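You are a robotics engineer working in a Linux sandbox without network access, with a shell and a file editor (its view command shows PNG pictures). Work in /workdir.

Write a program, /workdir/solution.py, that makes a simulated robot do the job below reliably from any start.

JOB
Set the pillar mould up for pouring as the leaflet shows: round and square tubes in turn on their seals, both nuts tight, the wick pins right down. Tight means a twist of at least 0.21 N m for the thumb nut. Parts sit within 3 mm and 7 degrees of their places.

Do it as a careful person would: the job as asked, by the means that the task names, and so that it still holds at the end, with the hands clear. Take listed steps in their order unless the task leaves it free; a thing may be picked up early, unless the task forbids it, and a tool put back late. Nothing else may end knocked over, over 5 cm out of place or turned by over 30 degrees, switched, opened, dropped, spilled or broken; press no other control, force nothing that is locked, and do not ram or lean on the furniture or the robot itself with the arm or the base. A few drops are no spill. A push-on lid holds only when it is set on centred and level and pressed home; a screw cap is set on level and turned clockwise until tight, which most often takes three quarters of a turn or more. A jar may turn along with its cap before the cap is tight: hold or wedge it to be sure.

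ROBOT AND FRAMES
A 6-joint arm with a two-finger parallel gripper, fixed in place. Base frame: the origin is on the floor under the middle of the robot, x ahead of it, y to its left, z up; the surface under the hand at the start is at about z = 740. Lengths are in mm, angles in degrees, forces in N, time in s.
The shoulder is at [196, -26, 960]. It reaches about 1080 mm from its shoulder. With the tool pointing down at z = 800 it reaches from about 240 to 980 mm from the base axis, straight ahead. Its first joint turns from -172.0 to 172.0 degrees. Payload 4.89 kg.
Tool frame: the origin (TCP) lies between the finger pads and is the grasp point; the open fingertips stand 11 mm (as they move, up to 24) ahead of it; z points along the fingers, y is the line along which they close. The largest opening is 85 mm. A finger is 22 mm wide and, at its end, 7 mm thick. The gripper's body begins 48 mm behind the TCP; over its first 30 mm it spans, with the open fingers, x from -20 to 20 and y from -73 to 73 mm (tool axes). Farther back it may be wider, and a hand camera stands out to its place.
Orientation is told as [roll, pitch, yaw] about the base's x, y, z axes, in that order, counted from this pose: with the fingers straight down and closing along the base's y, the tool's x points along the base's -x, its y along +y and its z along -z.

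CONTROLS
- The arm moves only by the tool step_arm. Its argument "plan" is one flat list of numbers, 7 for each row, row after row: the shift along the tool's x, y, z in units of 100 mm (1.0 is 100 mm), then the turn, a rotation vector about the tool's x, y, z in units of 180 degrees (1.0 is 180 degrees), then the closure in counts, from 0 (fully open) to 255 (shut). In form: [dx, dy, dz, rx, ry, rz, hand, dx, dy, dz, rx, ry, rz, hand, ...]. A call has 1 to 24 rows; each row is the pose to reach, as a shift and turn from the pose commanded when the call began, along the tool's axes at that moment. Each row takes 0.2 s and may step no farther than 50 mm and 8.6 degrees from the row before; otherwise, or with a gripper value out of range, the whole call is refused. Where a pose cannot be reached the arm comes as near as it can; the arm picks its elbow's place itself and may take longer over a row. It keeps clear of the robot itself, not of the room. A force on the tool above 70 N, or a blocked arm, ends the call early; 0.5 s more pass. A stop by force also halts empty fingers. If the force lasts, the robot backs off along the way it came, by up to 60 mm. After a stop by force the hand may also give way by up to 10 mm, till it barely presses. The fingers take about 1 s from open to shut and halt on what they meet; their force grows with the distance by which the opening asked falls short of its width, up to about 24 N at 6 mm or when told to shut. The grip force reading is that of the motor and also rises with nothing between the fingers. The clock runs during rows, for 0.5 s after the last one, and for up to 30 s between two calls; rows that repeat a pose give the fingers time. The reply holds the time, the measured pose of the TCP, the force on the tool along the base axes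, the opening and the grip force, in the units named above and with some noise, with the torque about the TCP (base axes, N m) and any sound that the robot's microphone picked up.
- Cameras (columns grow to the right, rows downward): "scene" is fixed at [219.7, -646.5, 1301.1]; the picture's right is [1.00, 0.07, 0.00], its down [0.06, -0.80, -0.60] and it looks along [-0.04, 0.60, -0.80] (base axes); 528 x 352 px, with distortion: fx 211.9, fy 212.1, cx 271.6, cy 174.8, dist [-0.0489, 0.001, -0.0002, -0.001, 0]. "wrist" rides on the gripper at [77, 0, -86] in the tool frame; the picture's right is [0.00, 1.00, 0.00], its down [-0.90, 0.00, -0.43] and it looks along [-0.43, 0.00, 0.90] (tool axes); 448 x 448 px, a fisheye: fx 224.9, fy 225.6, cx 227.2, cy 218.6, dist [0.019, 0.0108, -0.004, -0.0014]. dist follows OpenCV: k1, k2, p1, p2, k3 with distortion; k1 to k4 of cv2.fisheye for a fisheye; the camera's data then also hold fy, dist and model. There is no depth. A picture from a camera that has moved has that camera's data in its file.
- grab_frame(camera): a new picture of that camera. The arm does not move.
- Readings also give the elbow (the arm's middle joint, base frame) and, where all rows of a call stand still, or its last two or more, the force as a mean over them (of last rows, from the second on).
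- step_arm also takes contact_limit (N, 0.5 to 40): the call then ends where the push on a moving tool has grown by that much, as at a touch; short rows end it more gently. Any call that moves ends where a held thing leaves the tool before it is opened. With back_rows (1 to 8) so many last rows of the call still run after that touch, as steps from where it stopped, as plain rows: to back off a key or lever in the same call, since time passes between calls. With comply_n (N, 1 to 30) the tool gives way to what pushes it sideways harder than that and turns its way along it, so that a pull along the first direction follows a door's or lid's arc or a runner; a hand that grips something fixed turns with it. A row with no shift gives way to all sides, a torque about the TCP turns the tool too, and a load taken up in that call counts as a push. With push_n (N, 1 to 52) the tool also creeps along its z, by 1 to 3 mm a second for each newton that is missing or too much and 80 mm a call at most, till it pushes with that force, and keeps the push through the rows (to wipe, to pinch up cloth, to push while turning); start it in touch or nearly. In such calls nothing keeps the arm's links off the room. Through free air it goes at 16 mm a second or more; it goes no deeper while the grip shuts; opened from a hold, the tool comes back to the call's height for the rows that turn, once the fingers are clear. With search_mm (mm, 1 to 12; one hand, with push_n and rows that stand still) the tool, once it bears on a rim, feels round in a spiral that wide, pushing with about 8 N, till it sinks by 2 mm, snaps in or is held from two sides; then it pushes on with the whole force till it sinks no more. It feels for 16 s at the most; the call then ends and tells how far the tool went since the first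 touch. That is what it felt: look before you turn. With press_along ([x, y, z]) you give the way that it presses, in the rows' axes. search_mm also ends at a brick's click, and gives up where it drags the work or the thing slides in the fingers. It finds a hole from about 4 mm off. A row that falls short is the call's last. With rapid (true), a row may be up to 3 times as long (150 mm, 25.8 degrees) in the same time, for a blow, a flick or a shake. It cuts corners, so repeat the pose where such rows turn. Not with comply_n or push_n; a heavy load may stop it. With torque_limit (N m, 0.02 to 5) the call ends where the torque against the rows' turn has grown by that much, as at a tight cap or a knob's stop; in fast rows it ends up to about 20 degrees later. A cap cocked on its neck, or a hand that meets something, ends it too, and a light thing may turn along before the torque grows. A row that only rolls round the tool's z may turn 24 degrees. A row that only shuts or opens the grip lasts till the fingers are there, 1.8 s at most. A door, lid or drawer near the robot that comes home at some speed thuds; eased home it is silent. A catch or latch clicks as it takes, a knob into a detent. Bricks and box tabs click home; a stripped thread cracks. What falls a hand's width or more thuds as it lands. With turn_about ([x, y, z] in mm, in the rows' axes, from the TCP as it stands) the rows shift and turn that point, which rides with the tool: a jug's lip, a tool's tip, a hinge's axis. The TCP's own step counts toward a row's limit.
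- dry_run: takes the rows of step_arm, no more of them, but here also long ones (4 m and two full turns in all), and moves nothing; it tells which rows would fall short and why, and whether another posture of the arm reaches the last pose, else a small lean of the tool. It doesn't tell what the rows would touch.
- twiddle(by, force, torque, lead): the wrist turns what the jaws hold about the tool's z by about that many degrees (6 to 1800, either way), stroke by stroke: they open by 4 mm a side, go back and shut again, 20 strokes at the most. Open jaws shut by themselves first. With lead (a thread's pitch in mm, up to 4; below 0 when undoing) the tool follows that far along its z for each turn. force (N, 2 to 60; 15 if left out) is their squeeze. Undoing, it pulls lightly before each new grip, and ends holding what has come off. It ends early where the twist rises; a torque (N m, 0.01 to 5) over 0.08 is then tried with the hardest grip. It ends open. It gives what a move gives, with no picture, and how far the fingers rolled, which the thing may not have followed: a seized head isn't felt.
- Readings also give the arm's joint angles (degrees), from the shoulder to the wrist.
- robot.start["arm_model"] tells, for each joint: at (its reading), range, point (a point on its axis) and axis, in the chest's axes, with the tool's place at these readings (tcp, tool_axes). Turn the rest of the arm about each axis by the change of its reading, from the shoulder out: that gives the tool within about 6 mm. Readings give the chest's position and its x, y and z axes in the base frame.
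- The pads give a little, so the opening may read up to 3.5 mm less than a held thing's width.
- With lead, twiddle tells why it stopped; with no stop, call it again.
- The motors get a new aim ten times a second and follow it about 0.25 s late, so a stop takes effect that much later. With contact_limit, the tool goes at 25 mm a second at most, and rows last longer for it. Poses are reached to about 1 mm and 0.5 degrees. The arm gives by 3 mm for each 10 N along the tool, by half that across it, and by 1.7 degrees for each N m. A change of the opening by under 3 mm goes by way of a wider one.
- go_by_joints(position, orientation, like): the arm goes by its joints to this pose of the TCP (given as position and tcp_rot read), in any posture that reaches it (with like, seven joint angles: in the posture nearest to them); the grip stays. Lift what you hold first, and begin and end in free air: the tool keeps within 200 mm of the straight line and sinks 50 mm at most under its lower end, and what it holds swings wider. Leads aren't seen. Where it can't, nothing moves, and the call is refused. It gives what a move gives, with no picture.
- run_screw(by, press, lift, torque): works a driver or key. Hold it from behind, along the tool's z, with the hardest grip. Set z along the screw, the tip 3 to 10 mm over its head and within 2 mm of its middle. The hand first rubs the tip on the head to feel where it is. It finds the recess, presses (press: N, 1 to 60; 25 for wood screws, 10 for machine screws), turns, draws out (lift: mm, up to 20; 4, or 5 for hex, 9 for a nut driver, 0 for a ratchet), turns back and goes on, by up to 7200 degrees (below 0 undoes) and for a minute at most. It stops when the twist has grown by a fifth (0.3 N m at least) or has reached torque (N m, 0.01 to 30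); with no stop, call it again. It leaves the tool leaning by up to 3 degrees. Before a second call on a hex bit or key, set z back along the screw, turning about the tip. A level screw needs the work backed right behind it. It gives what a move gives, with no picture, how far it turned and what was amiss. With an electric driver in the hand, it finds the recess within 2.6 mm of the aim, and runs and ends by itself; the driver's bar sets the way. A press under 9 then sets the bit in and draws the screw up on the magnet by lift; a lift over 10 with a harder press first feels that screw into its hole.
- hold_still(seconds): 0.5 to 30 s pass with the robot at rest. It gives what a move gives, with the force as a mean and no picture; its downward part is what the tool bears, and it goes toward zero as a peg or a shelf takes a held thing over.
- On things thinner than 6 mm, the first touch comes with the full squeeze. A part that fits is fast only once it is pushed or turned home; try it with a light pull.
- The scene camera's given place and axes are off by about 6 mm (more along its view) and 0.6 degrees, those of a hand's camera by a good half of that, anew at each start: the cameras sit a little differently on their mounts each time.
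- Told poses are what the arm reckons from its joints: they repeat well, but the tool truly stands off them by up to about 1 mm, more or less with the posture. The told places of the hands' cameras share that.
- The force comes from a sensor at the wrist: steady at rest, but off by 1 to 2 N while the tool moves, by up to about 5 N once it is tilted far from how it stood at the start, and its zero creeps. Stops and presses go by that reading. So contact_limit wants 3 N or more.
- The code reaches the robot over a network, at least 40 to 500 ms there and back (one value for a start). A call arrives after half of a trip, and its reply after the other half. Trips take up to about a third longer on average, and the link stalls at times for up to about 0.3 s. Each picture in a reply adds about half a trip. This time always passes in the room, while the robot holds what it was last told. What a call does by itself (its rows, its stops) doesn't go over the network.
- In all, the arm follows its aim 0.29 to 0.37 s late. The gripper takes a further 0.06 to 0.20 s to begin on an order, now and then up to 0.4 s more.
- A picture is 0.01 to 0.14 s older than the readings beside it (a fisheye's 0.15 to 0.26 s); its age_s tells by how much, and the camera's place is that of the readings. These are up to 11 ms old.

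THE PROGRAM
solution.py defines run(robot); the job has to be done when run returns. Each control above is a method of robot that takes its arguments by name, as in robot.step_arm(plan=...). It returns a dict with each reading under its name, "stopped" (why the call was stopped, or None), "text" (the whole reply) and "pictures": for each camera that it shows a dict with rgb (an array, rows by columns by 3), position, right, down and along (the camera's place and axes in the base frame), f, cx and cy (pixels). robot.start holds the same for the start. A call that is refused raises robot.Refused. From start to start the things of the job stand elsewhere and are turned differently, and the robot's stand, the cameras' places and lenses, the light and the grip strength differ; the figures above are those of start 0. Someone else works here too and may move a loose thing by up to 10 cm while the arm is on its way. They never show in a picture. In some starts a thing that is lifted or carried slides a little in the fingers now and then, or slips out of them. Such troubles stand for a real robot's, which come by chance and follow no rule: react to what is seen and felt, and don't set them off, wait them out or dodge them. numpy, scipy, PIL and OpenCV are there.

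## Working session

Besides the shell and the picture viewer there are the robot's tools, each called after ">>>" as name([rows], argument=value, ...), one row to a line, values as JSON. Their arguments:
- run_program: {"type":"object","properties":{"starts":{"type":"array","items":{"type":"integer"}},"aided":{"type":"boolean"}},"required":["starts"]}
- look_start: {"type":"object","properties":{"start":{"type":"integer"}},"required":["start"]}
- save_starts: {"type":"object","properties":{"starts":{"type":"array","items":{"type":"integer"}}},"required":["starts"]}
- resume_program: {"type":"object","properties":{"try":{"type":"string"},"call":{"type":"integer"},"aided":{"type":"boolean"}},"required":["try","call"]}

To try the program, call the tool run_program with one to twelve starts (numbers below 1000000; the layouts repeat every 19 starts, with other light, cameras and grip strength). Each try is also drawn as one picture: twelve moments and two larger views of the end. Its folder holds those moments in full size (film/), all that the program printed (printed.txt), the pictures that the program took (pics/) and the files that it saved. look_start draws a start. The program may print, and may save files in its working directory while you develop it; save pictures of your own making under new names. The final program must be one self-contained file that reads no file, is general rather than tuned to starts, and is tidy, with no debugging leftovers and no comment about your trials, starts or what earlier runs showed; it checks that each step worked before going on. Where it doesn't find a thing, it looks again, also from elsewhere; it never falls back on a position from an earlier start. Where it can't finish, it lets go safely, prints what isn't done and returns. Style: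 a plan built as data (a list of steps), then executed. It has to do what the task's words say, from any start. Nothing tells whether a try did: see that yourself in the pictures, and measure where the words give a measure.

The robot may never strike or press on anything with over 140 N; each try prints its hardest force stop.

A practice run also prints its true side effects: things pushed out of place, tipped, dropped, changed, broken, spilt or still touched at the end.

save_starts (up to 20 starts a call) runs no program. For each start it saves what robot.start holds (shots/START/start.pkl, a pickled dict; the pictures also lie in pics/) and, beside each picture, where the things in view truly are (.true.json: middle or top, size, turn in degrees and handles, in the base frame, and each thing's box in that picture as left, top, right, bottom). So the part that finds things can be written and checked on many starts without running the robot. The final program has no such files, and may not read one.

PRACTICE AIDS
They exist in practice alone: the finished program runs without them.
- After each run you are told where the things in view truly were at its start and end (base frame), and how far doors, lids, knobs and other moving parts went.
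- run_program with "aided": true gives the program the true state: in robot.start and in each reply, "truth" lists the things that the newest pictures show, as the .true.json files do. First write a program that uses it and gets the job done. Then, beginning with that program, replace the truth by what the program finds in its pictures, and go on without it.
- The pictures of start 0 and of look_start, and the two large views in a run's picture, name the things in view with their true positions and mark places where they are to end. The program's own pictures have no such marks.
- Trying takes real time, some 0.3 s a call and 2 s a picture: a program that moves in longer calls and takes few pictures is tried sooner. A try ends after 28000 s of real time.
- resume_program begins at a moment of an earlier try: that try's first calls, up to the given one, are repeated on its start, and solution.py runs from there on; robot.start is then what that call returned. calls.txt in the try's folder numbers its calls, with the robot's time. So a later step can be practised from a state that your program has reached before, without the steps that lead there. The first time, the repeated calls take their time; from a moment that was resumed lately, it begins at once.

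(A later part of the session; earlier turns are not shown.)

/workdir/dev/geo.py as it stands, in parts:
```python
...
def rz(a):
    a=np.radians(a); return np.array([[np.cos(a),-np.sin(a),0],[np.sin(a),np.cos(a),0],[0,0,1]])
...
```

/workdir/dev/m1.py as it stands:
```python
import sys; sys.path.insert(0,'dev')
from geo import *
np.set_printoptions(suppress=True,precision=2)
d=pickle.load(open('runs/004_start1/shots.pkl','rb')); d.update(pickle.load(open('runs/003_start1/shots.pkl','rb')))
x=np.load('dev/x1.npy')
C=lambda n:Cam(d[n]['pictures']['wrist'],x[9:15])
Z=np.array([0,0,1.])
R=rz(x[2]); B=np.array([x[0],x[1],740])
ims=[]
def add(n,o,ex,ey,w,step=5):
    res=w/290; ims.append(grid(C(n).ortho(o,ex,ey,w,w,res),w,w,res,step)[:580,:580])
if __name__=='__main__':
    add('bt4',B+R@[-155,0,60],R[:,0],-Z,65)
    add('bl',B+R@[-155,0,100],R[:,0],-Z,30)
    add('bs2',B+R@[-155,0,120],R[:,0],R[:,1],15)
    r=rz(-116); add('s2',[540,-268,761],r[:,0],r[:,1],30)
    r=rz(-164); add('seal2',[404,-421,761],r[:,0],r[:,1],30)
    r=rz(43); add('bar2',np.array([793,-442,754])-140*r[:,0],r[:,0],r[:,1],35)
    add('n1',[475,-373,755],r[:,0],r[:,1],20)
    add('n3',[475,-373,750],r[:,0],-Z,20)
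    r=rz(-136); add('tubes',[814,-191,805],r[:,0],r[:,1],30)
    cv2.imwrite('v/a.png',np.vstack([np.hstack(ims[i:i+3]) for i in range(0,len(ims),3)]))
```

>>> run_program(starts=[0,2,5,6,11,13], aided=true)

```text
start 0: the program ran to its end; ended at 33 s after 22 calls; force stops 0; side effects: none; picture: runs/009_start0/film.png
truly, at the start (base frame, mm): mould base middle [482.0, -385.0, 800.0], turned -135.0 degrees; round mould seal middle [600.0, -137.0, 750.0], turned 9.0 degrees; round mould tube middle [653.0, -62.0, 772.0], turned -34.0 degrees; wick pin middle [252.0, -532.0, 799.0], turned -139.0 degrees; square mould seal middle [486.0, -252.0, 750.0], turned -37.0 degrees; square mould tube middle [648.0, -203.0, 772.0], turned -136.0 degrees; wick pin middle [279.0, -566.0, 799.0], turned -139.0 degrees; round mould seal middle [360.0, -340.0, 750.0], turned 20.0 degrees; round mould tube middle [737.0, -151.0, 772.0], turned 92.0 degrees; wick pin middle [311.0, -600.0, 799.0], turned -139.0 degrees; square mould seal middle [286.0, -378.0, 750.0], turned -32.0 degrees; square mould tube middle [802.0, -346.0, 772.0], turned 35.0 degrees; wick pin middle [338.0, -634.0, 799.0], turned -139.0 degrees; round mould seal middle [442.0, -308.0, 750.0], turned -125.0 degrees; round mould tube middle [702.0, -252.0, 772.0], turned -111.0 degrees; wick pin middle [369.0, -667.0, 799.0], turned -139.0 degrees
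truly, at the end (base frame, mm): mould base middle [482.0, -385.0, 800.0], turned -135.0 degrees; round mould seal middle [600.0, -137.0, 750.0], turned 9.0 degrees; round mould tube middle [653.0, -62.0, 772.0], turned -34.0 degrees; wick pin middle [252.0, -532.0, 799.0], turned -139.0 degrees; square mould seal middle [486.0, -252.0, 750.0], turned -37.0 degrees; square mould tube middle [648.0, -203.0, 772.0], turned -136.0 degrees; wick pin middle [279.0, -566.0, 799.0], turned -139.0 degrees; round mould seal middle [360.0, -340.0, 750.0], turned 20.0 degrees; round mould tube middle [737.0, -151.0, 772.0], turned 92.0 degrees; wick pin middle [311.0, -600.0, 799.0], turned -139.0 degrees; square mould seal middle [286.0, -378.0, 750.0], turned -32.0 degrees; square mould tube middle [802.0, -346.0, 772.0], turned 35.0 degrees; wick pin middle [338.0, -634.0, 799.0], turned -139.0 degrees; round mould seal middle [442.0, -308.0, 750.0], turned -125.0 degrees; round mould tube middle [702.0, -252.0, 772.0], turned -111.0 degrees; wick pin middle [369.0, -667.0, 799.0], turned -139.0 degrees

start 2: the program ran to its end; ended at 32 s after 22 calls; force stops 0; side effects: none; picture: runs/009_start2/film.png
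truly, at the start (base frame, mm): mould base middle [722.0, -310.0, 800.0], turned -134.0 degrees; round mould seal middle [716.0, -102.0, 750.0], turned -140.0 degrees; round mould tube middle [881.0, -56.0, 772.0], turned 30.0 degrees; wick pin middle [466.0, -506.0, 799.0], turned -133.0 degrees; square mould seal middle [695.0, -183.0, 750.0], turned -118.0 degrees; square mould tube middle [809.0, -88.0, 772.0], turned -140.0 degrees; wick pin middle [496.0, -537.0, 799.0], turned -133.0 degrees; round mould seal middle [561.0, -275.0, 750.0], turned 139.0 degrees; round mould tube middle [1025.0, -103.0, 772.0], turned -123.0 degrees; wick pin middle [531.0, -568.0, 799.0], turned -133.0 degrees; square mould seal middle [504.0, -333.0, 750.0], turned 114.0 degrees; square mould tube middle [1057.0, -279.0, 772.0], turned -89.0 degrees; wick pin middle [562.0, -599.0, 799.0], turned -133.0 degrees; round mould seal middle [639.0, -238.0, 750.0], turned -121.0 degrees; round mould tube middle [947.0, -148.0, 772.0], turned 112.0 degrees; wick pin middle [596.0, -628.0, 799.0], turned -133.0 degrees
truly, at the end (base frame, mm): mould base middle [722.0, -310.0, 800.0], turned -134.0 degrees; round mould seal middle [716.0, -102.0, 750.0], turned -140.0 degrees; round mould tube middle [881.0, -56.0, 772.0], turned 30.0 degrees; wick pin middle [466.0, -506.0, 799.0], turned -133.0 degrees; square mould seal middle [695.0, -183.0, 750.0], turned -118.0 degrees; square mould tube middle [809.0, -88.0, 772.0], turned -140.0 degrees; wick pin middle [496.0, -537.0, 799.0], turned -133.0 degrees; round mould seal middle [561.0, -275.0, 750.0], turned 139.0 degrees; round mould tube middle [1025.0, -103.0, 772.0], turned -123.0 degrees; wick pin middle [531.0, -568.0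, 799.0], turned -133.0 degrees; square mould seal middle [504.0, -333.0, 750.0], turned 114.0 degrees; square mould tube middle [1057.0, -279.0, 772.0], turned -89.0 degrees; wick pin middle [562.0, -599.0, 799.0], turned -133.0 degrees; round mould seal middle [639.0, -238.0, 750.0], turned -121.0 degrees; round mould tube middle [947.0, -148.0, 772.0], turned 112.0 degrees; wick pin middle [596.0, -628.0, 799.0], turned -133.0 degrees

start 5: the program ran to its end; ended at 29 s after 22 calls; force stops 0; side effects: none; picture: runs/009_start5/film.png
truly, at the start (base frame, mm): mould base middle [537.0, -330.0, 800.0], turned -131.0 degrees; round mould seal middle [456.0, -139.0, 750.0], turned -49.0 degrees; round mould tube middle [586.0, -19.0, 772.0], turned -148.0 degrees; wick pin middle [246.0, -463.0, 799.0], turned -141.0 degrees; square mould seal middle [514.0, -197.0, 750.0], turned -104.0 degrees; square mould tube middle [665.0, -132.0, 772.0], turned -132.0 degrees; wick pin middle [271.0, -498.0, 799.0], turned -141.0 degrees; round mould seal middle [388.0, -314.0, 750.0], turned -122.0 degrees; round mould tube middle [854.0, -166.0, 772.0], turned -78.0 degrees; wick pin middle [302.0, -533.0, 799.0], turned -141.0 degrees; square mould seal middle [333.0, -388.0, 750.0], turned -160.0 degrees; square mould tube middle [814.0, -253.0, 772.0], turned -59.0 degrees; wick pin middle [327.0, -568.0, 799.0], turned -141.0 degrees; round mould seal middle [420.0, -229.0, 750.0], turned -160.0 degrees; round mould tube middle [672.0, -331.0, 772.0], turned -129.0 degrees; wick pin middle [357.0, -602.0, 799.0], turned -142.0 degrees
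truly, at the end (base frame, mm): mould base middle [537.0, -330.0, 800.0], turned -131.0 degrees; round mould seal middle [456.0, -139.0, 750.0], turned -49.0 degrees; round mould tube middle [586.0, -19.0, 772.0], turned -148.0 degrees; square mould seal middle [514.0, -197.0, 750.0], turned -104.0 degrees; square mould tube middle [665.0, -132.0, 772.0], turned -132.0 degrees; round mould seal middle [388.0, -314.0, 750.0], turned -122.0 degrees; round mould tube middle [854.0, -166.0, 772.0], turned -78.0 degrees; square mould seal middle [333.0, -388.0, 750.0], turned -160.0 degrees; square mould tube middle [814.0, -253.0, 772.0], turned -59.0 degrees; round mould seal middle [420.0, -229.0, 750.0], turned -160.0 degrees; round mould tube middle [672.0, -331.0, 772.0], turned -129.0 degrees; clamp bar middle [274.0, -286.0, 747.0], turned -134.0 degrees; thumb nut middle [368.0, -453.0, 747.0], turned -64.0 degrees; thumb nut middle [473.0, -547.0, 747.0], turned -35.0 degrees; succulent ornament middle [897.0, -105.0, 755.0], turned -135.0 degrees; succulent ornament middle [840.0, -48.0, 755.0], turned -135.0 degrees

start 6: the program ran to its end; ended at 37 s after 22 calls; force stops 0; side effects: none; picture: runs/009_start6/film.png
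truly, at the start (base frame, mm): mould base middle [635.0, -437.0, 800.0], turned -119.0 degrees; round mould seal middle [645.0, -237.0, 750.0], turned -112.0 degrees; round mould tube middle [679.0, -115.0, 772.0], turned -93.0 degrees; wick pin middle [332.0, -604.0, 799.0], turned -134.0 degrees; square mould seal middle [602.0, -293.0, 750.0], turned -135.0 degrees; square mould tube middle [753.0, -247.0, 772.0], turned -150.0 degrees; wick pin middle [362.0, -635.0, 799.0], turned -134.0 degrees; round mould seal middle [465.0, -434.0, 750.0], turned -40.0 degrees; round mould tube middle [778.0, -160.0, 772.0], turned -128.0 degrees; wick pin middle [397.0, -666.0, 799.0], turned -134.0 degrees; square mould seal middle [356.0, -461.0, 750.0], turned 74.0 degrees; square mould tube middle [972.0, -426.0, 772.0], turned -161.0 degrees; wick pin middle [427.0, -698.0, 799.0], turned -134.0 degrees; round mould seal middle [481.0, -311.0, 750.0], turned -27.0 degrees; round mould tube middle [832.0, -308.0, 772.0], turned 16.0 degrees; wick pin middle [460.0, -727.0, 799.0], turned -134.0 degrees
truly, at the end (base frame, mm): mould base middle [635.0, -437.0, 800.0], turned -119.0 degrees; round mould seal middle [645.0, -237.0, 750.0], turned -112.0 degrees; round mould tube middle [679.0, -115.0, 772.0], turned -93.0 degrees; wick pin middle [332.0, -604.0, 799.0], turned -134.0 degrees; square mould seal middle [602.0, -293.0, 750.0], turned -135.0 degrees; square mould tube middle [753.0, -247.0, 772.0], turned -150.0 degrees; wick pin middle [362.0, -635.0, 799.0], turned -134.0 degrees; round mould seal middle [465.0, -434.0, 750.0], turned -40.0 degrees; round mould tube middle [778.0, -160.0, 772.0], turned -128.0 degrees; wick pin middle [397.0,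 -666.0, 799.0], turned -134.0 degrees; square mould seal middle [356.0, -461.0, 750.0], turned 74.0 degrees; square mould tube middle [972.0, -426.0, 772.0], turned -161.0 degrees; wick pin middle [427.0, -698.0, 799.0], turned -134.0 degrees; round mould seal middle [481.0, -311.0, 750.0], turned -27.0 degrees; round mould tube middle [832.0, -308.0, 772.0], turned 16.0 degrees; wick pin middle [460.0, -727.0, 799.0], turned -134.0 degrees

start 11: the program ran to its end; ended at 33 s after 22 calls; force stops 0; side effects: none; picture: runs/009_start11/film.png
truly, at the start (base frame, mm): mould base middle [751.0, -345.0, 800.0], turned -132.0 degrees; round mould seal middle [742.0, -205.0, 750.0], turned 127.0 degrees; round mould tube middle [918.0, -10.0, 772.0], turned 169.0 degrees; wick pin middle [531.0, -530.0, 799.0], turned -134.0 degrees; square mould seal middle [632.0, -163.0, 750.0], turned 96.0 degrees; square mould tube middle [792.0, -88.0, 772.0], turned -39.0 degrees; wick pin middle [561.0, -561.0, 799.0], turned -134.0 degrees; round mould seal middle [582.0, -294.0, 750.0], turned 122.0 degrees; round mould tube middle [889.0, -86.0, 772.0], turned -88.0 degrees; wick pin middle [596.0, -592.0, 799.0], turned -134.0 degrees; square mould seal middle [485.0, -322.0, 750.0], turned 28.0 degrees; square mould tube middle [1092.0, -185.0, 772.0], turned -133.0 degrees; wick pin middle [626.0, -624.0, 799.0], turned -134.0 degrees; round mould seal middle [646.0, -259.0, 750.0], turned -133.0 degrees; round mould tube middle [968.0, -168.0, 772.0], turned -3.0 degrees; wick pin middle [659.0, -654.0, 799.0], turned -134.0 degrees
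truly, at the end (base frame, mm): mould base middle [751.0, -345.0, 800.0], turned -132.0 degrees; round mould seal middle [742.0, -205.0, 750.0], turned 127.0 degrees; round mould tube middle [918.0, -10.0, 772.0], turned 169.0 degrees; square mould seal middle [632.0, -163.0, 750.0], turned 96.0 degrees; square mould tube middle [792.0, -88.0, 772.0], turned -39.0 degrees; round mould seal middle [582.0, -294.0, 750.0], turned 122.0 degrees; round mould tube middle [889.0, -86.0, 772.0], turned -88.0 degrees; wick pin middle [596.0, -592.0, 799.0], turned -134.0 degrees; square mould seal middle [485.0, -322.0, 750.0], turned 28.0 degrees; square mould tube middle [1092.0, -185.0, 772.0], turned -133.0 degrees; wick pin middle [626.0, -624.0, 799.0], turned -134.0 degrees; round mould seal middle [646.0, -259.0, 750.0], turned -133.0 degrees; round mould tube middle [968.0, -168.0, 772.0], turned -3.0 degrees; wick pin middle [659.0, -654.0, 799.0], turned -134.0 degrees; clamp bar middle [908.0, -329.0, 747.0], turned -137.0 degrees; thumb nut middle [602.0, -366.0, 747.0], turned -70.0 degrees

start 13: the program ran to its end; ended at 35 s after 22 calls; force stops 0; side effects: none; picture: runs/009_start13/film.png
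truly, at the start (base frame, mm): mould base middle [490.0, -365.0, 800.0], turned -143.0 degrees; round mould seal middle [502.0, -84.0, 750.0], turned -132.0 degrees; round mould tube middle [652.0, 59.0, 772.0], turned -63.0 degrees; wick pin middle [216.0, -524.0, 799.0], turned -140.0 degrees; square mould seal middle [421.0, -198.0, 750.0], turned -62.0 degrees; square mould tube middle [616.0, -133.0, 772.0], turned -141.0 degrees; wick pin middle [243.0, -558.0, 799.0], turned -140.0 degrees; round mould seal middle [332.0, -244.0, 750.0], turned -161.0 degrees; round mould tube middle [694.0, -148.0, 772.0], turned -65.0 degrees; wick pin middle [274.0, -592.0, 799.0], turned -140.0 degrees; square mould seal middle [277.0, -316.0, 750.0], turned 176.0 degrees; square mould tube middle [733.0, -300.0, 772.0], turned -24.0 degrees; wick pin middle [301.0, -626.0, 799.0], turned -140.0 degrees; round mould seal middle [391.0, -299.0, 750.0], turned -155.0 degrees; round mould tube middle [656.0, -209.0, 772.0], turned -124.0 degrees; wick pin middle [331.0, -660.0, 799.0], turned -140.0 degrees
truly, at the end (base frame, mm): mould base middle [490.0, -365.0, 800.0], turned -143.0 degrees; round mould seal middle [502.0, -84.0, 750.0], turned -132.0 degrees; round mould tube middle [652.0, 59.0, 772.0], turned -63.0 degrees; wick pin middle [216.0, -524.0, 799.0], turned -140.0 degrees; square mould seal middle [421.0, -198.0, 750.0], turned -62.0 degrees; square mould tube middle [616.0, -133.0, 772.0], turned -141.0 degrees; wick pin middle [243.0, -558.0, 799.0], turned -140.0 degrees; round mould seal middle [332.0, -244.0, 750.0], turned -161.0 degrees; round mould tube middle [694.0, -148.0, 772.0], turned -65.0 degrees; wick pin middle [274.0, -592.0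, 799.0], turned -140.0 degrees; square mould seal middle [277.0, -316.0, 750.0], turned 176.0 degrees; square mould tube middle [733.0, -300.0, 772.0], turned -24.0 degrees; wick pin middle [301.0, -626.0, 799.0], turned -140.0 degrees; round mould seal middle [391.0, -299.0, 750.0], turned -155.0 degrees; round mould tube middle [656.0, -209.0, 772.0], turned -124.0 degrees; wick pin middle [331.0, -660.0, 799.0], turned -140.0 degrees
```

```bash
cd /workdir; ls runs; cat > dev/multi.py <<'EOF'
import sys,pickle,cv2,numpy as np,glob
k=float(sys.argv[1]); names=sys.argv[2].split(',')
ims=[]
for r in sys.argv[3:]:
    d=pickle.load(open(r+'/shots.pkl','rb'))
    for n in names:
        p=list(d[n]['pictures'].values())[0]
        im=cv2.resize(p['rgb'][:380,:,::-1],None,fx=k,fy=k,interpolation=cv2.INTER_CUBIC)
        cv2.putText(im,r.split('start')[1]+n,(5,25),0,.8,(0,0,255),2); ims.append(im)
c=max(1,int(1800//(448*k)))
while len(ims)%c and len(ims)>c: ims.append(ims[0]*0)
cv2.imwrite('/workdir/v/a.png',np.vstack([np.hstack(ims[i:i+c]) for i in range(0,len(ims),c)]))
EOF
python3 dev/multi.py 1 hi,t1 runs/009* runs/01*
```

```text
002_start1
003_start1
004_start1
005_start1
006_start1
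007_start1
008_start1
009_start0
009_start11
009_start13
009_start2
009_start5
009_start6Traceback (most recent call last):
  File "/workdir/dev/multi.py", line 5, in <module>
    d=pickle.load(open(r+'/shots.pkl','rb'))
                  ~~~~^^^^^^^^^^^^^^^^^^^^^
FileNotFoundError: [Errno 2] No such file or directory: 'runs/01*/shots.pkl'
```

View /workdir/v/a.png

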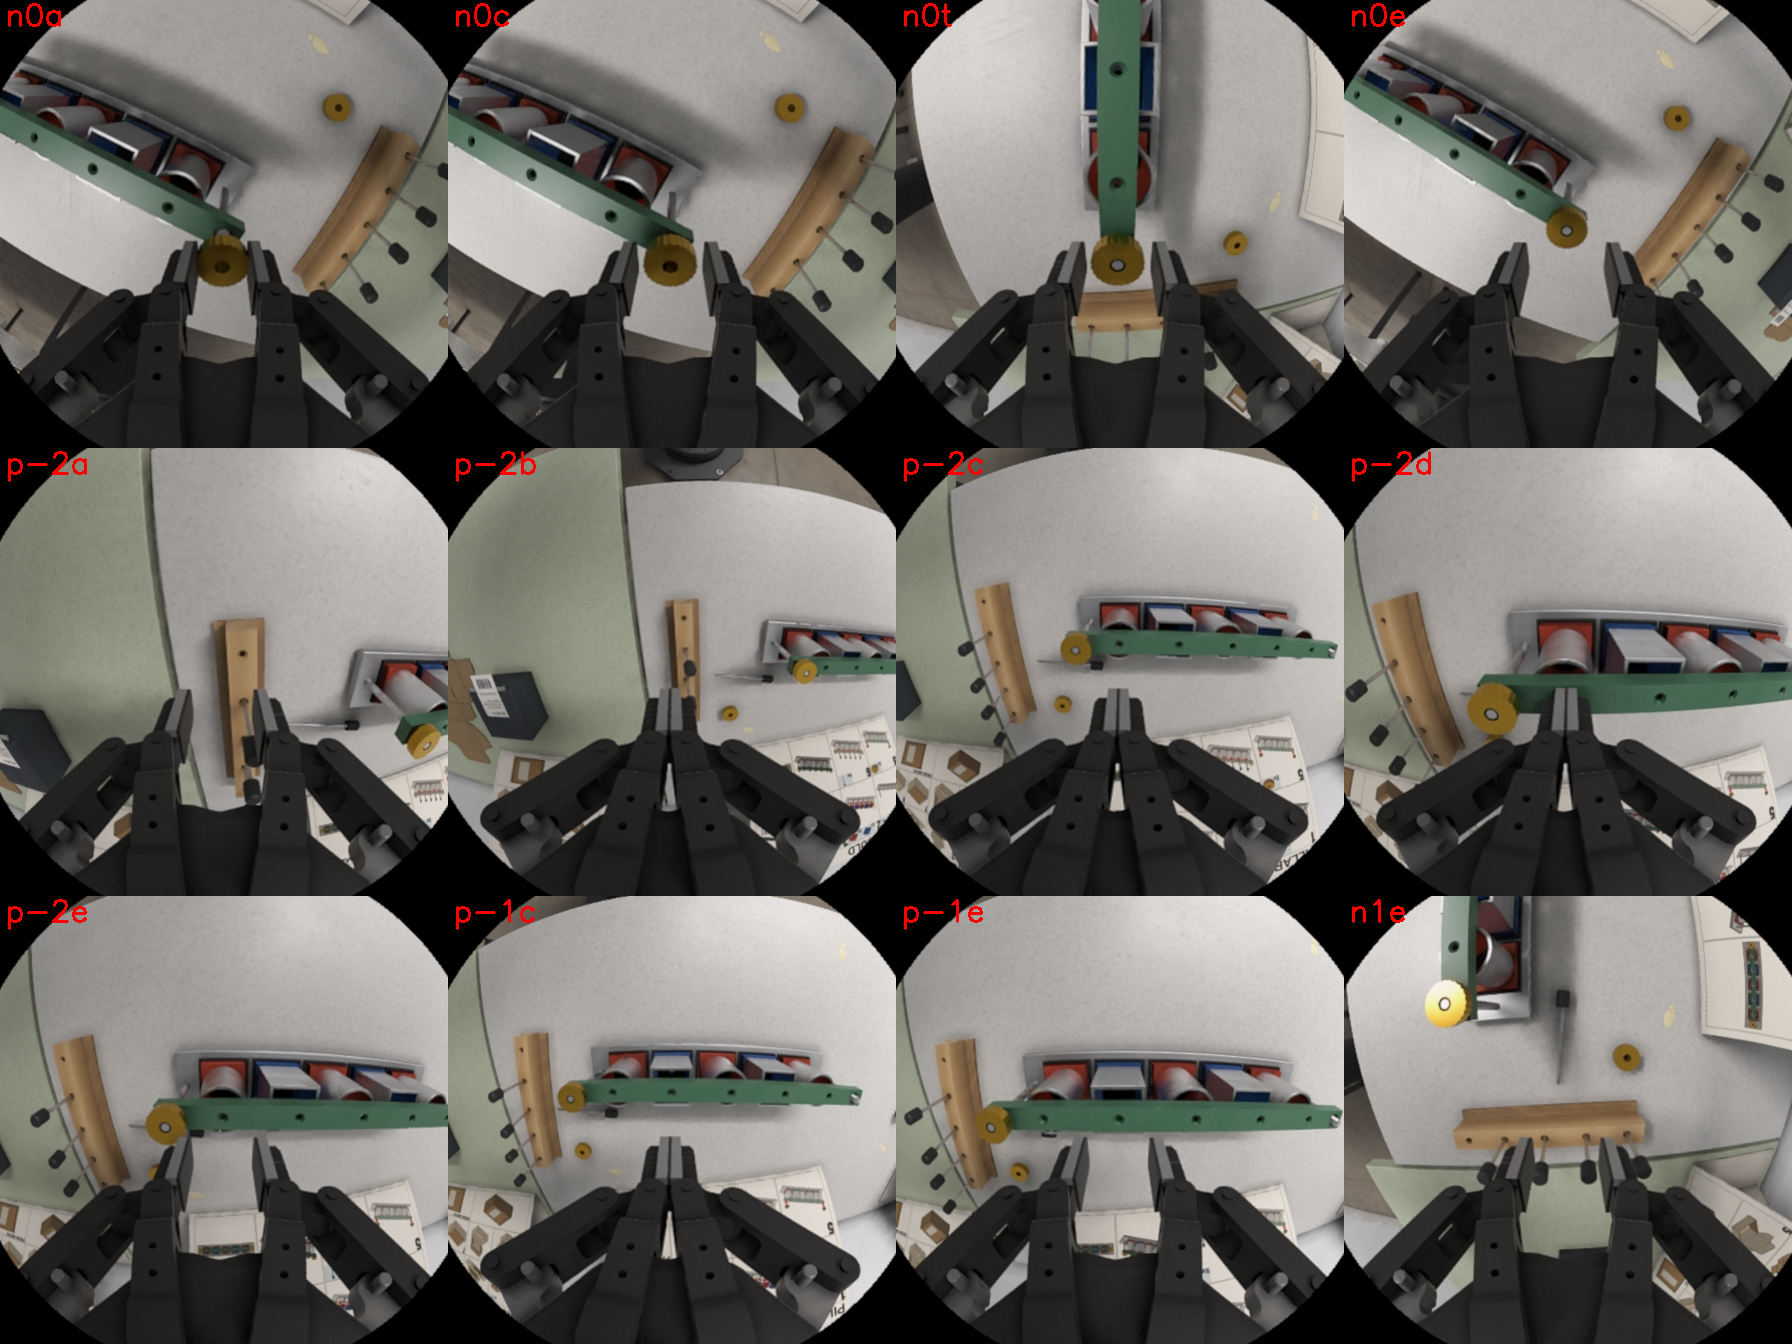

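```bash
cd /workdir; python3 dev/multi.py 1 hi,t1 runs/009*
```

```text
(no output)
```

View /workdir/v/a.png

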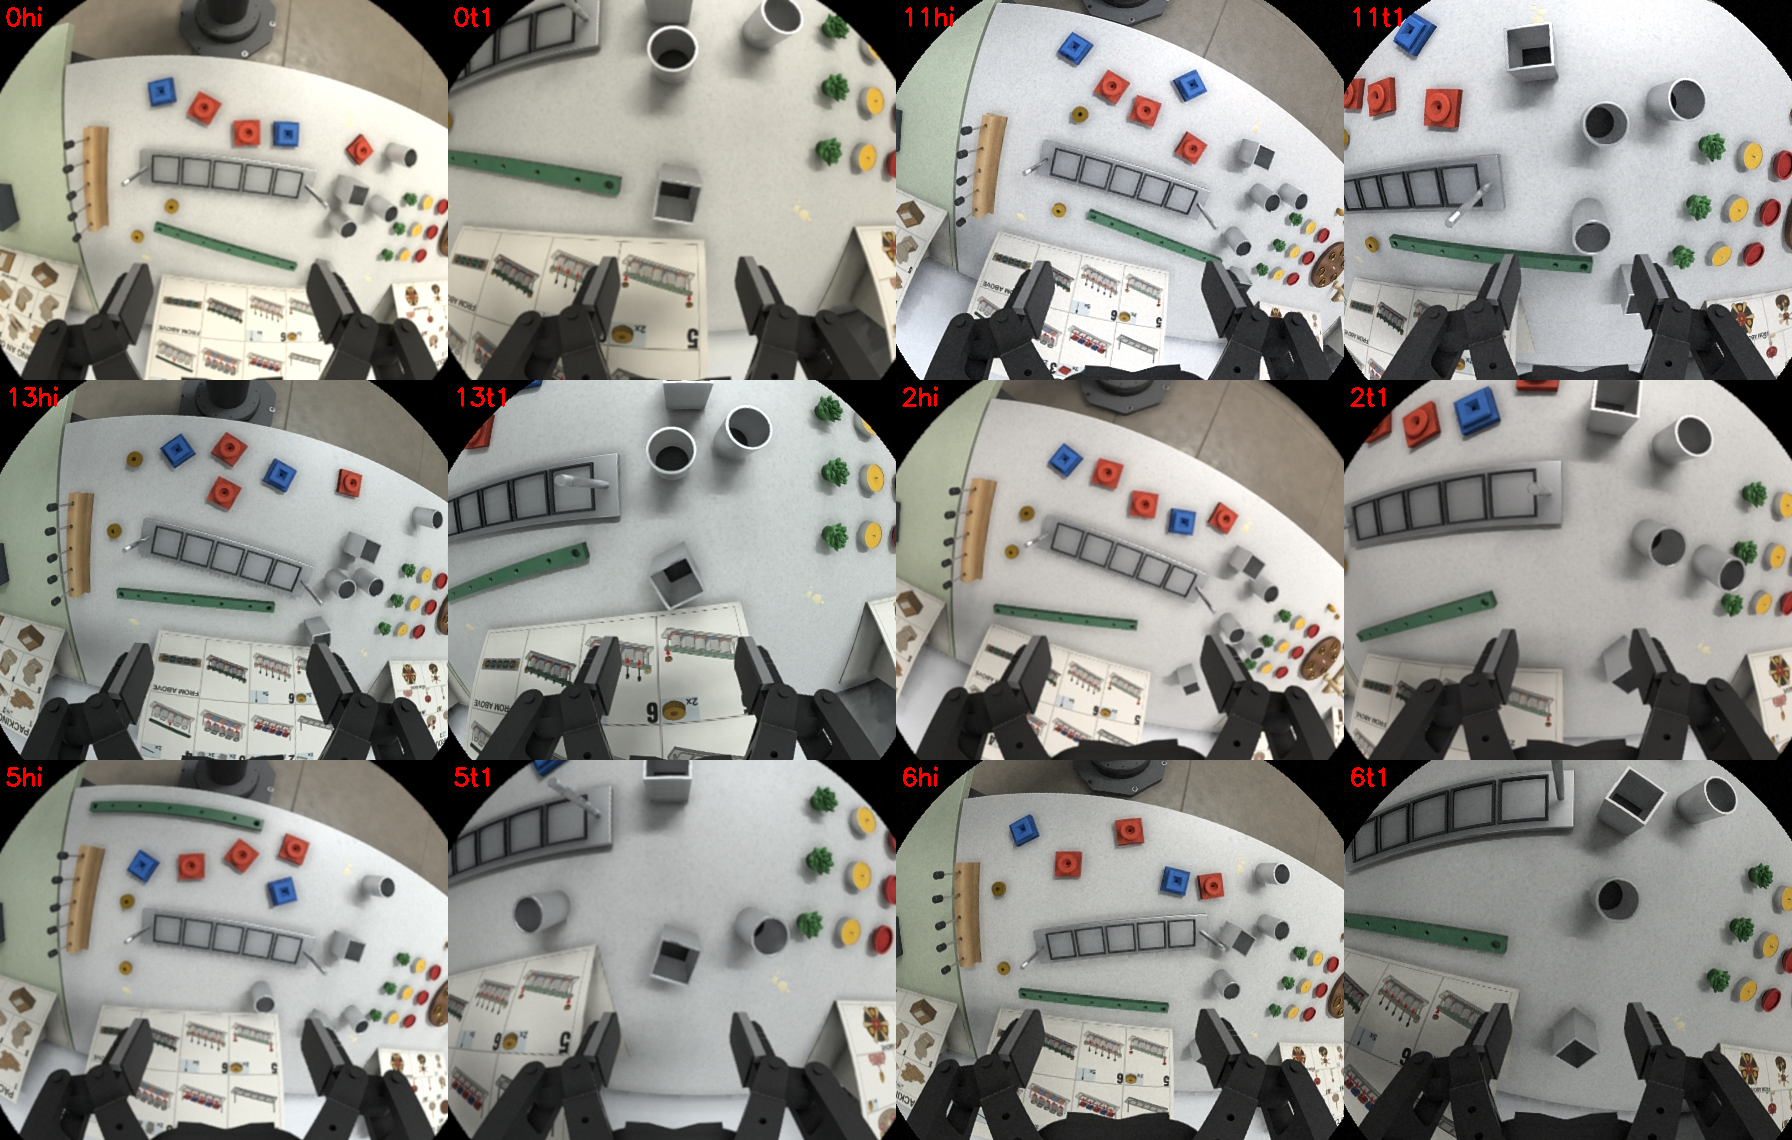

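```bash
cd /workdir; cat > dev/m2.py <<'EOF'
from m1 import *
r=rz(-44)
add('p1',[462,-654,815],r[:,0],-Z,45)
add('p0',[462,-654,790],r[:,0],r[:,1],130,10)
add('bt4',[462,-654,800],r[:,0],-Z,130,10)
cv2.imwrite('v/a.png',np.hstack(ims))
EOF
python3 dev/m2.py
```

```text
(no output)
```

View /workdir/v/a.png

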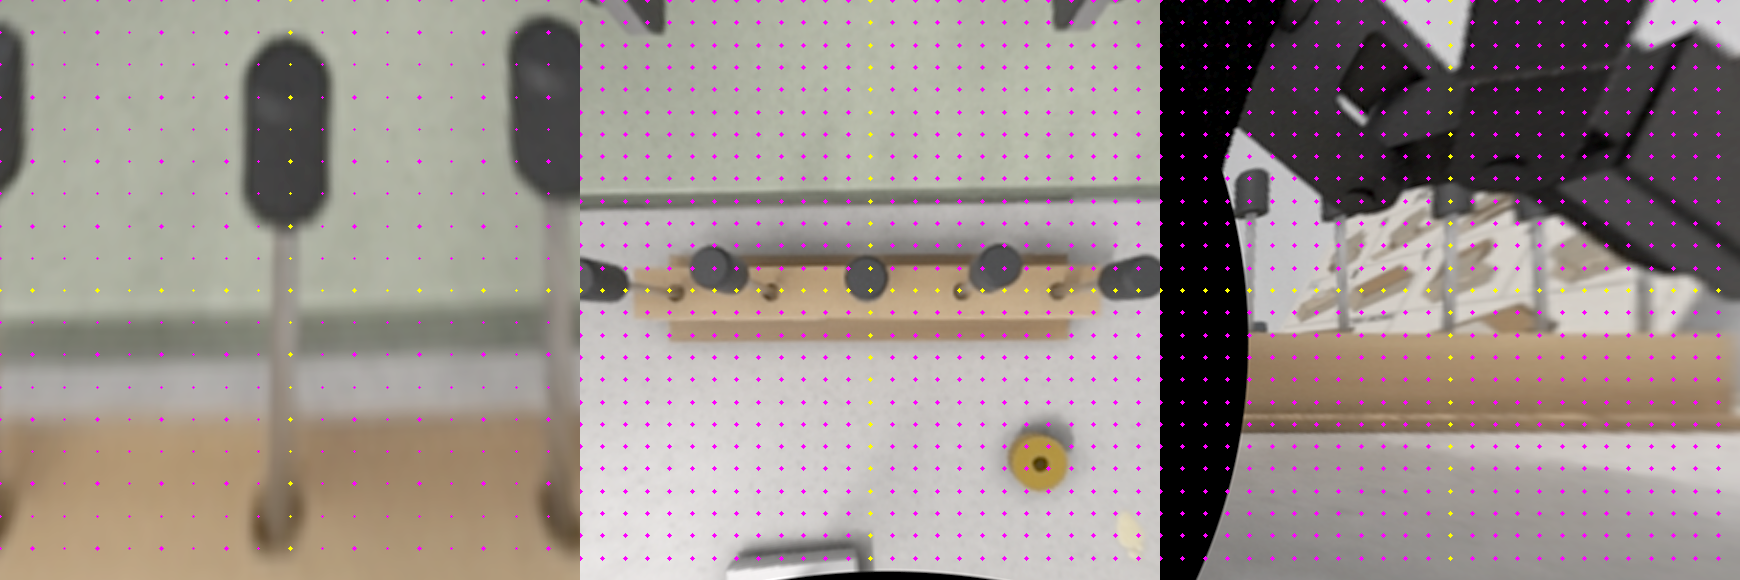

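```bash
cd /workdir && ls && cat dev/lib0.py && cat dev/geo.py
```

```text
dev
pics
runs
shots
solution.py
start0
v
import numpy as np, cv2, pickle
from scipy.spatial.transform import Rotation as Rot
R0=np.diag([-1.,1,-1])
def ori(roll=0,pitch=0,yaw=0):
    return Rot.from_euler('xyz',[roll,pitch,yaw],degrees=True).as_matrix()@R0
class Arm:
    def __init__(s,robot):
        s.r=robot; s.last=robot.start; s.hand=0; s.n=0; s.shots={}
    @property
    def p(s): return np.array(s.last['position'],float)
    @property
    def R(s): return ori(*s.last['tcp_rot'])
    def move(s,p,R=None,hand=None,step=45,hold=0,show=False,**kw):
        if hand is not None: s.hand=hand
        p=np.array(p,float)
        if R is None: R=s.R
        while True:
            d=s.R.T@(p-s.p); rv=Rot.from_matrix(s.R.T@R).as_rotvec(degrees=True)
            n=int(max(1,np.ceil(np.linalg.norm(d)/step),np.ceil(np.linalg.norm(rv)/8.3)))
            m=min(n,24-hold)
            rows=[list(d*k/n/100)+list(rv*k/n/180)+[s.hand] for k in range(1,m+1)]
            rows+=[rows[-1]]*hold
            s.last=s.r.step_arm(plan=[float(x) for r in rows for x in r],**kw)
            if show or s.last['stopped']: s.say('move')
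            if m==n or s.last['stopped']: return s.last
    def shot(s,name,cam='wrist'):
        r=s.r.grab_frame(camera=cam)
        r['pose']=(s.p,s.R); r['gap']=s.last['finger_gap']; s.shots[name]=r
        pickle.dump(s.shots,open('shots.pkl','wb'))
        return r
    def say(s,tag):
        r=s.last; print(tag,'t',r['time_s'],r['position'],r['tcp_rot'],'F',r['wrist_force'],'T',r['ft_torque'],'gap',r['finger_gap'],r['grasp_force'],'j6',r['joint angles'][-1],r['stopped'],{k:v for k,v in r.items() if k not in ('stopped', 'text', 'time_s', 'position', 'tcp_rot', 'wrist_force', 'ft_torque', 'finger_gap', 'grasp_force', 'joint angles', 'elbow', "joints allow a turn about the tool's z of", 'chest position', 'chest axes', 'truth', 'pictures','arm_model')})
    def go(s,p,yaw,fine=0,**kw):
        cur=s.last['joint angles'][0]-s.last['joint angles'][-1]
        p=np.array(p,float)
        if abs(yaw-cur)>150: s.move((s.p+p)/2,ori(yaw=(yaw+cur)/2),**kw)
        s.move(p,ori(yaw=yaw),**kw)
        if fine: s.settle(p,ori(yaw=yaw))
    def settle(s,p,R,n=4,gain=1,it=5,tol=.2,log=False):
        out=[]
        for i in range(it+1):
            d=s.R.T@(p-s.p); rv=Rot.from_matrix(s.R.T@R).as_rotvec(degrees=True)
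            out.append((round(float(np.linalg.norm(d)),2),round(float(np.linalg.norm(rv)),2)))
            if i==it or (np.linalg.norm(d)<tol and np.linalg.norm(rv)<tol): break
            s.last=s.r.step_arm(plan=[float(x) for k in range(1,n+1) for x in [*(gain*d*k/n/100),*(gain*rv*k/n/180),s.hand]])
        if log: print(n,gain,out)
    def grip(s,gap,hold=0):
        s.hand=int(np.clip(round((85.2-gap)/0.3325),0,255)); s.last=s.r.step_arm(plan=[0,0,0,0,0,0,s.hand]*(1+hold))
    def dz(s,d,step=3,**kw):
        n=int(np.ceil(abs(d)/step)); s.last=s.r.step_arm(plan=[x for k in range(1,n+1) for x in [0,0,d*k/n/100,0,0,0,s.hand]],**kw)
    def still(s,t=.5): s.last=s.r.hold_still(seconds=t)
Z=np.array([0,0,1.])
class Arm2(Arm):
    """tracks the commanded pose"""
    def __init__(s,robot):
        super().__init__(robot)
        if 'position' not in s.last: s.still()
        s.cp=s.p; s.cR=s.R
    def say(s,tag):
        r=s.last; print(tag,'t',r['time_s'],r['position'],r['tcp_rot'],'e',np.round(s.p-s.cp,1),np.round(Rot.from_matrix(s.R@s.cR.T).as_rotvec(degrees=True),2),'F',r.get('mean force',r['wrist_force']),'T',r['ft_torque'],'gap',r['finger_gap'],r['grasp_force'],'j6',r['joint angles'][-1],(r['stopped'] or '')[:50])
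    def extra(s):
        print('   |'+' | '.join(l for l in s.last['text'].split('\n') if l.split(':')[0] not in ('time_s', 'position', 'tcp_rot', 'wrist_force', 'ft_torque', 'finger_gap', 'grasp_force', 'joint angles', 'elbow', "joints allow a turn about the tool's z of", 'chest position', 'chest axes')))
    @property
    def yaw(s):
        j=s.last['joint angles']; y=s.last['tcp_rot'][2]; return y+360*round((j[0]-j[-1]-y)/360)
    def sync(s,p,yaw):
        s.last=s.r.go_by_joints(position=[float(x) for x in p],orientation=[0,0,float(yaw)],like=s.last['joint angles']); s.cp=np.array(p,float); s.cR=ori(yaw=yaw)
    def go(s,p,yaw=None,hand=None,step=45,hold=0,**kw):
        if hand is not None: s.hand=hand
        p=np.array(p,float)
        if yaw is not None and abs(yaw-s.yaw)>170: s.go((s.cp+p)/2,(yaw+s.yaw)/2)
        R=s.cR if yaw is None else ori(yaw=yaw)
        d=s.cR.T@(p-s.cp); rv=Rot.from_matrix(s.cR.T@R).as_rotvec(degrees=True)
        n=int(max(1,np.ceil(np.linalg.norm(d)/step),np.ceil(np.linalg.norm(rv)/8.3))); n=min(n,24-hold)
        rows=[list(d*k/n/100)+list(rv*k/n/180)+[s.hand] for k in range(1,n+1)]
        rows+=[rows[-1]]*hold
        s.last=s.r.step_arm(plan=[float(x) for r in rows for x in r],**kw)
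        if 'push_n' in kw or 'comply_n' in kw: s.cp=s.p; s.cR=s.R
        elif s.last['stopped']:
            e=(p-s.cp)/np.linalg.norm(p-s.cp); s.cp=s.cp+e*((s.p-s.cp)@e); s.cR=R
        else: s.cp=p; s.cR=R
import time
B=np.array([658.43,-411.28,740.]); by=40.65; u=np.array([np.cos(np.radians(by)),np.sin(np.radians(by)),0]); v=np.array([u[1],-u[0],0])
import numpy as np, cv2, pickle
from scipy.spatial.transform import Rotation as Rot
from scipy.optimize import least_squares
from scipy import ndimage as ndi
class Cam:
    def __init__(s,p,corr=np.zeros(6),intr=np.zeros(5)):
        s.pic=p; A=np.array([p['right'],p['down'],p['along']],float)
        U,_,V=np.linalg.svd(A); A=U@V
        s.c=np.array(p['position'],float)+A.T@corr[:3]; s.A=Rot.from_rotvec(corr[3:6],degrees=True).as_matrix()@A
        s.f=np.array([p['f'],p['fy']])+intr[:2]; s.pp=np.array([p['cx'],p['cy']])+intr[2:4]; s.k=np.array(p['dist'],float)[:4].copy(); s.k[0]+=intr[4]/100; s.rgb=p['rgb']
    def proj(s,P):
        q=(np.asarray(P,float)-s.c)@s.A.T; r=np.hypot(q[...,0],q[...,1]); t=np.arctan2(r,q[...,2]); t2=t*t;k=s.k
        d=t*(1+t2*(k[0]+t2*(k[1]+t2*(k[2]+t2*k[3]))))
        return q[...,:2]*(d/np.maximum(r,1e-9))[...,None]*s.f+s.pp
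    def ray(s,uv):
        m=(np.asarray(uv,float)-s.pp)/s.f; d=np.linalg.norm(m,axis=-1); t=d.copy();k=s.k
        for _ in range(12):
            t2=t*t; t=d/(1+t2*(k[0]+t2*(k[1]+t2*(k[2]+t2*k[3]))))
        q=np.concatenate([m*(np.sin(t)/np.maximum(d,1e-9))[...,None],np.cos(t)[...,None]],-1)
        return q@s.A
    def onz(s,uv,z):
        r=s.ray(uv); return s.c+r*((z-s.c[2])/r[...,2])[...,None]
    def ortho(s,o,ex,ey,w,h,res):
        X,Y=np.meshgrid(np.arange(-w,w,res),np.arange(-h,h,res))
        uv=s.proj(np.array(o)+X[...,None]*np.array(ex)+Y[...,None]*np.array(ey)).astype(np.float32)
        return cv2.remap(s.rgb,uv[...,0],uv[...,1],cv2.INTER_CUBIC)
def grid(im,w,h,res,step=5):
    im=np.ascontiguousarray((255*(im[:,:,::-1]/255.)**.7).astype(np.uint8))
    for x in np.arange(-(w//step)*step,w,step):
        for y in np.arange(-(h//step)*step,h,step):
            cv2.circle(im,(int(round((x+w)/res)),int(round((y+h)/res))),2 if x%10==0 and y%10==0 else 1,(0,255,255) if x==0 or y==0 else (255,0,255),-1)
    return im
def rz(a):
    a=np.radians(a); return np.array([[np.cos(a),-np.sin(a),0],[np.sin(a),np.cos(a),0],[0,0,1]])
def free(uv):
    x,y=uv[...,0],uv[...,1]
    return (np.hypot(x-227,y-219)<245)&(x>4)&(x<443)&(y>4)&((y<245)|((np.abs(x-222)<68)&(y<345)))
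```

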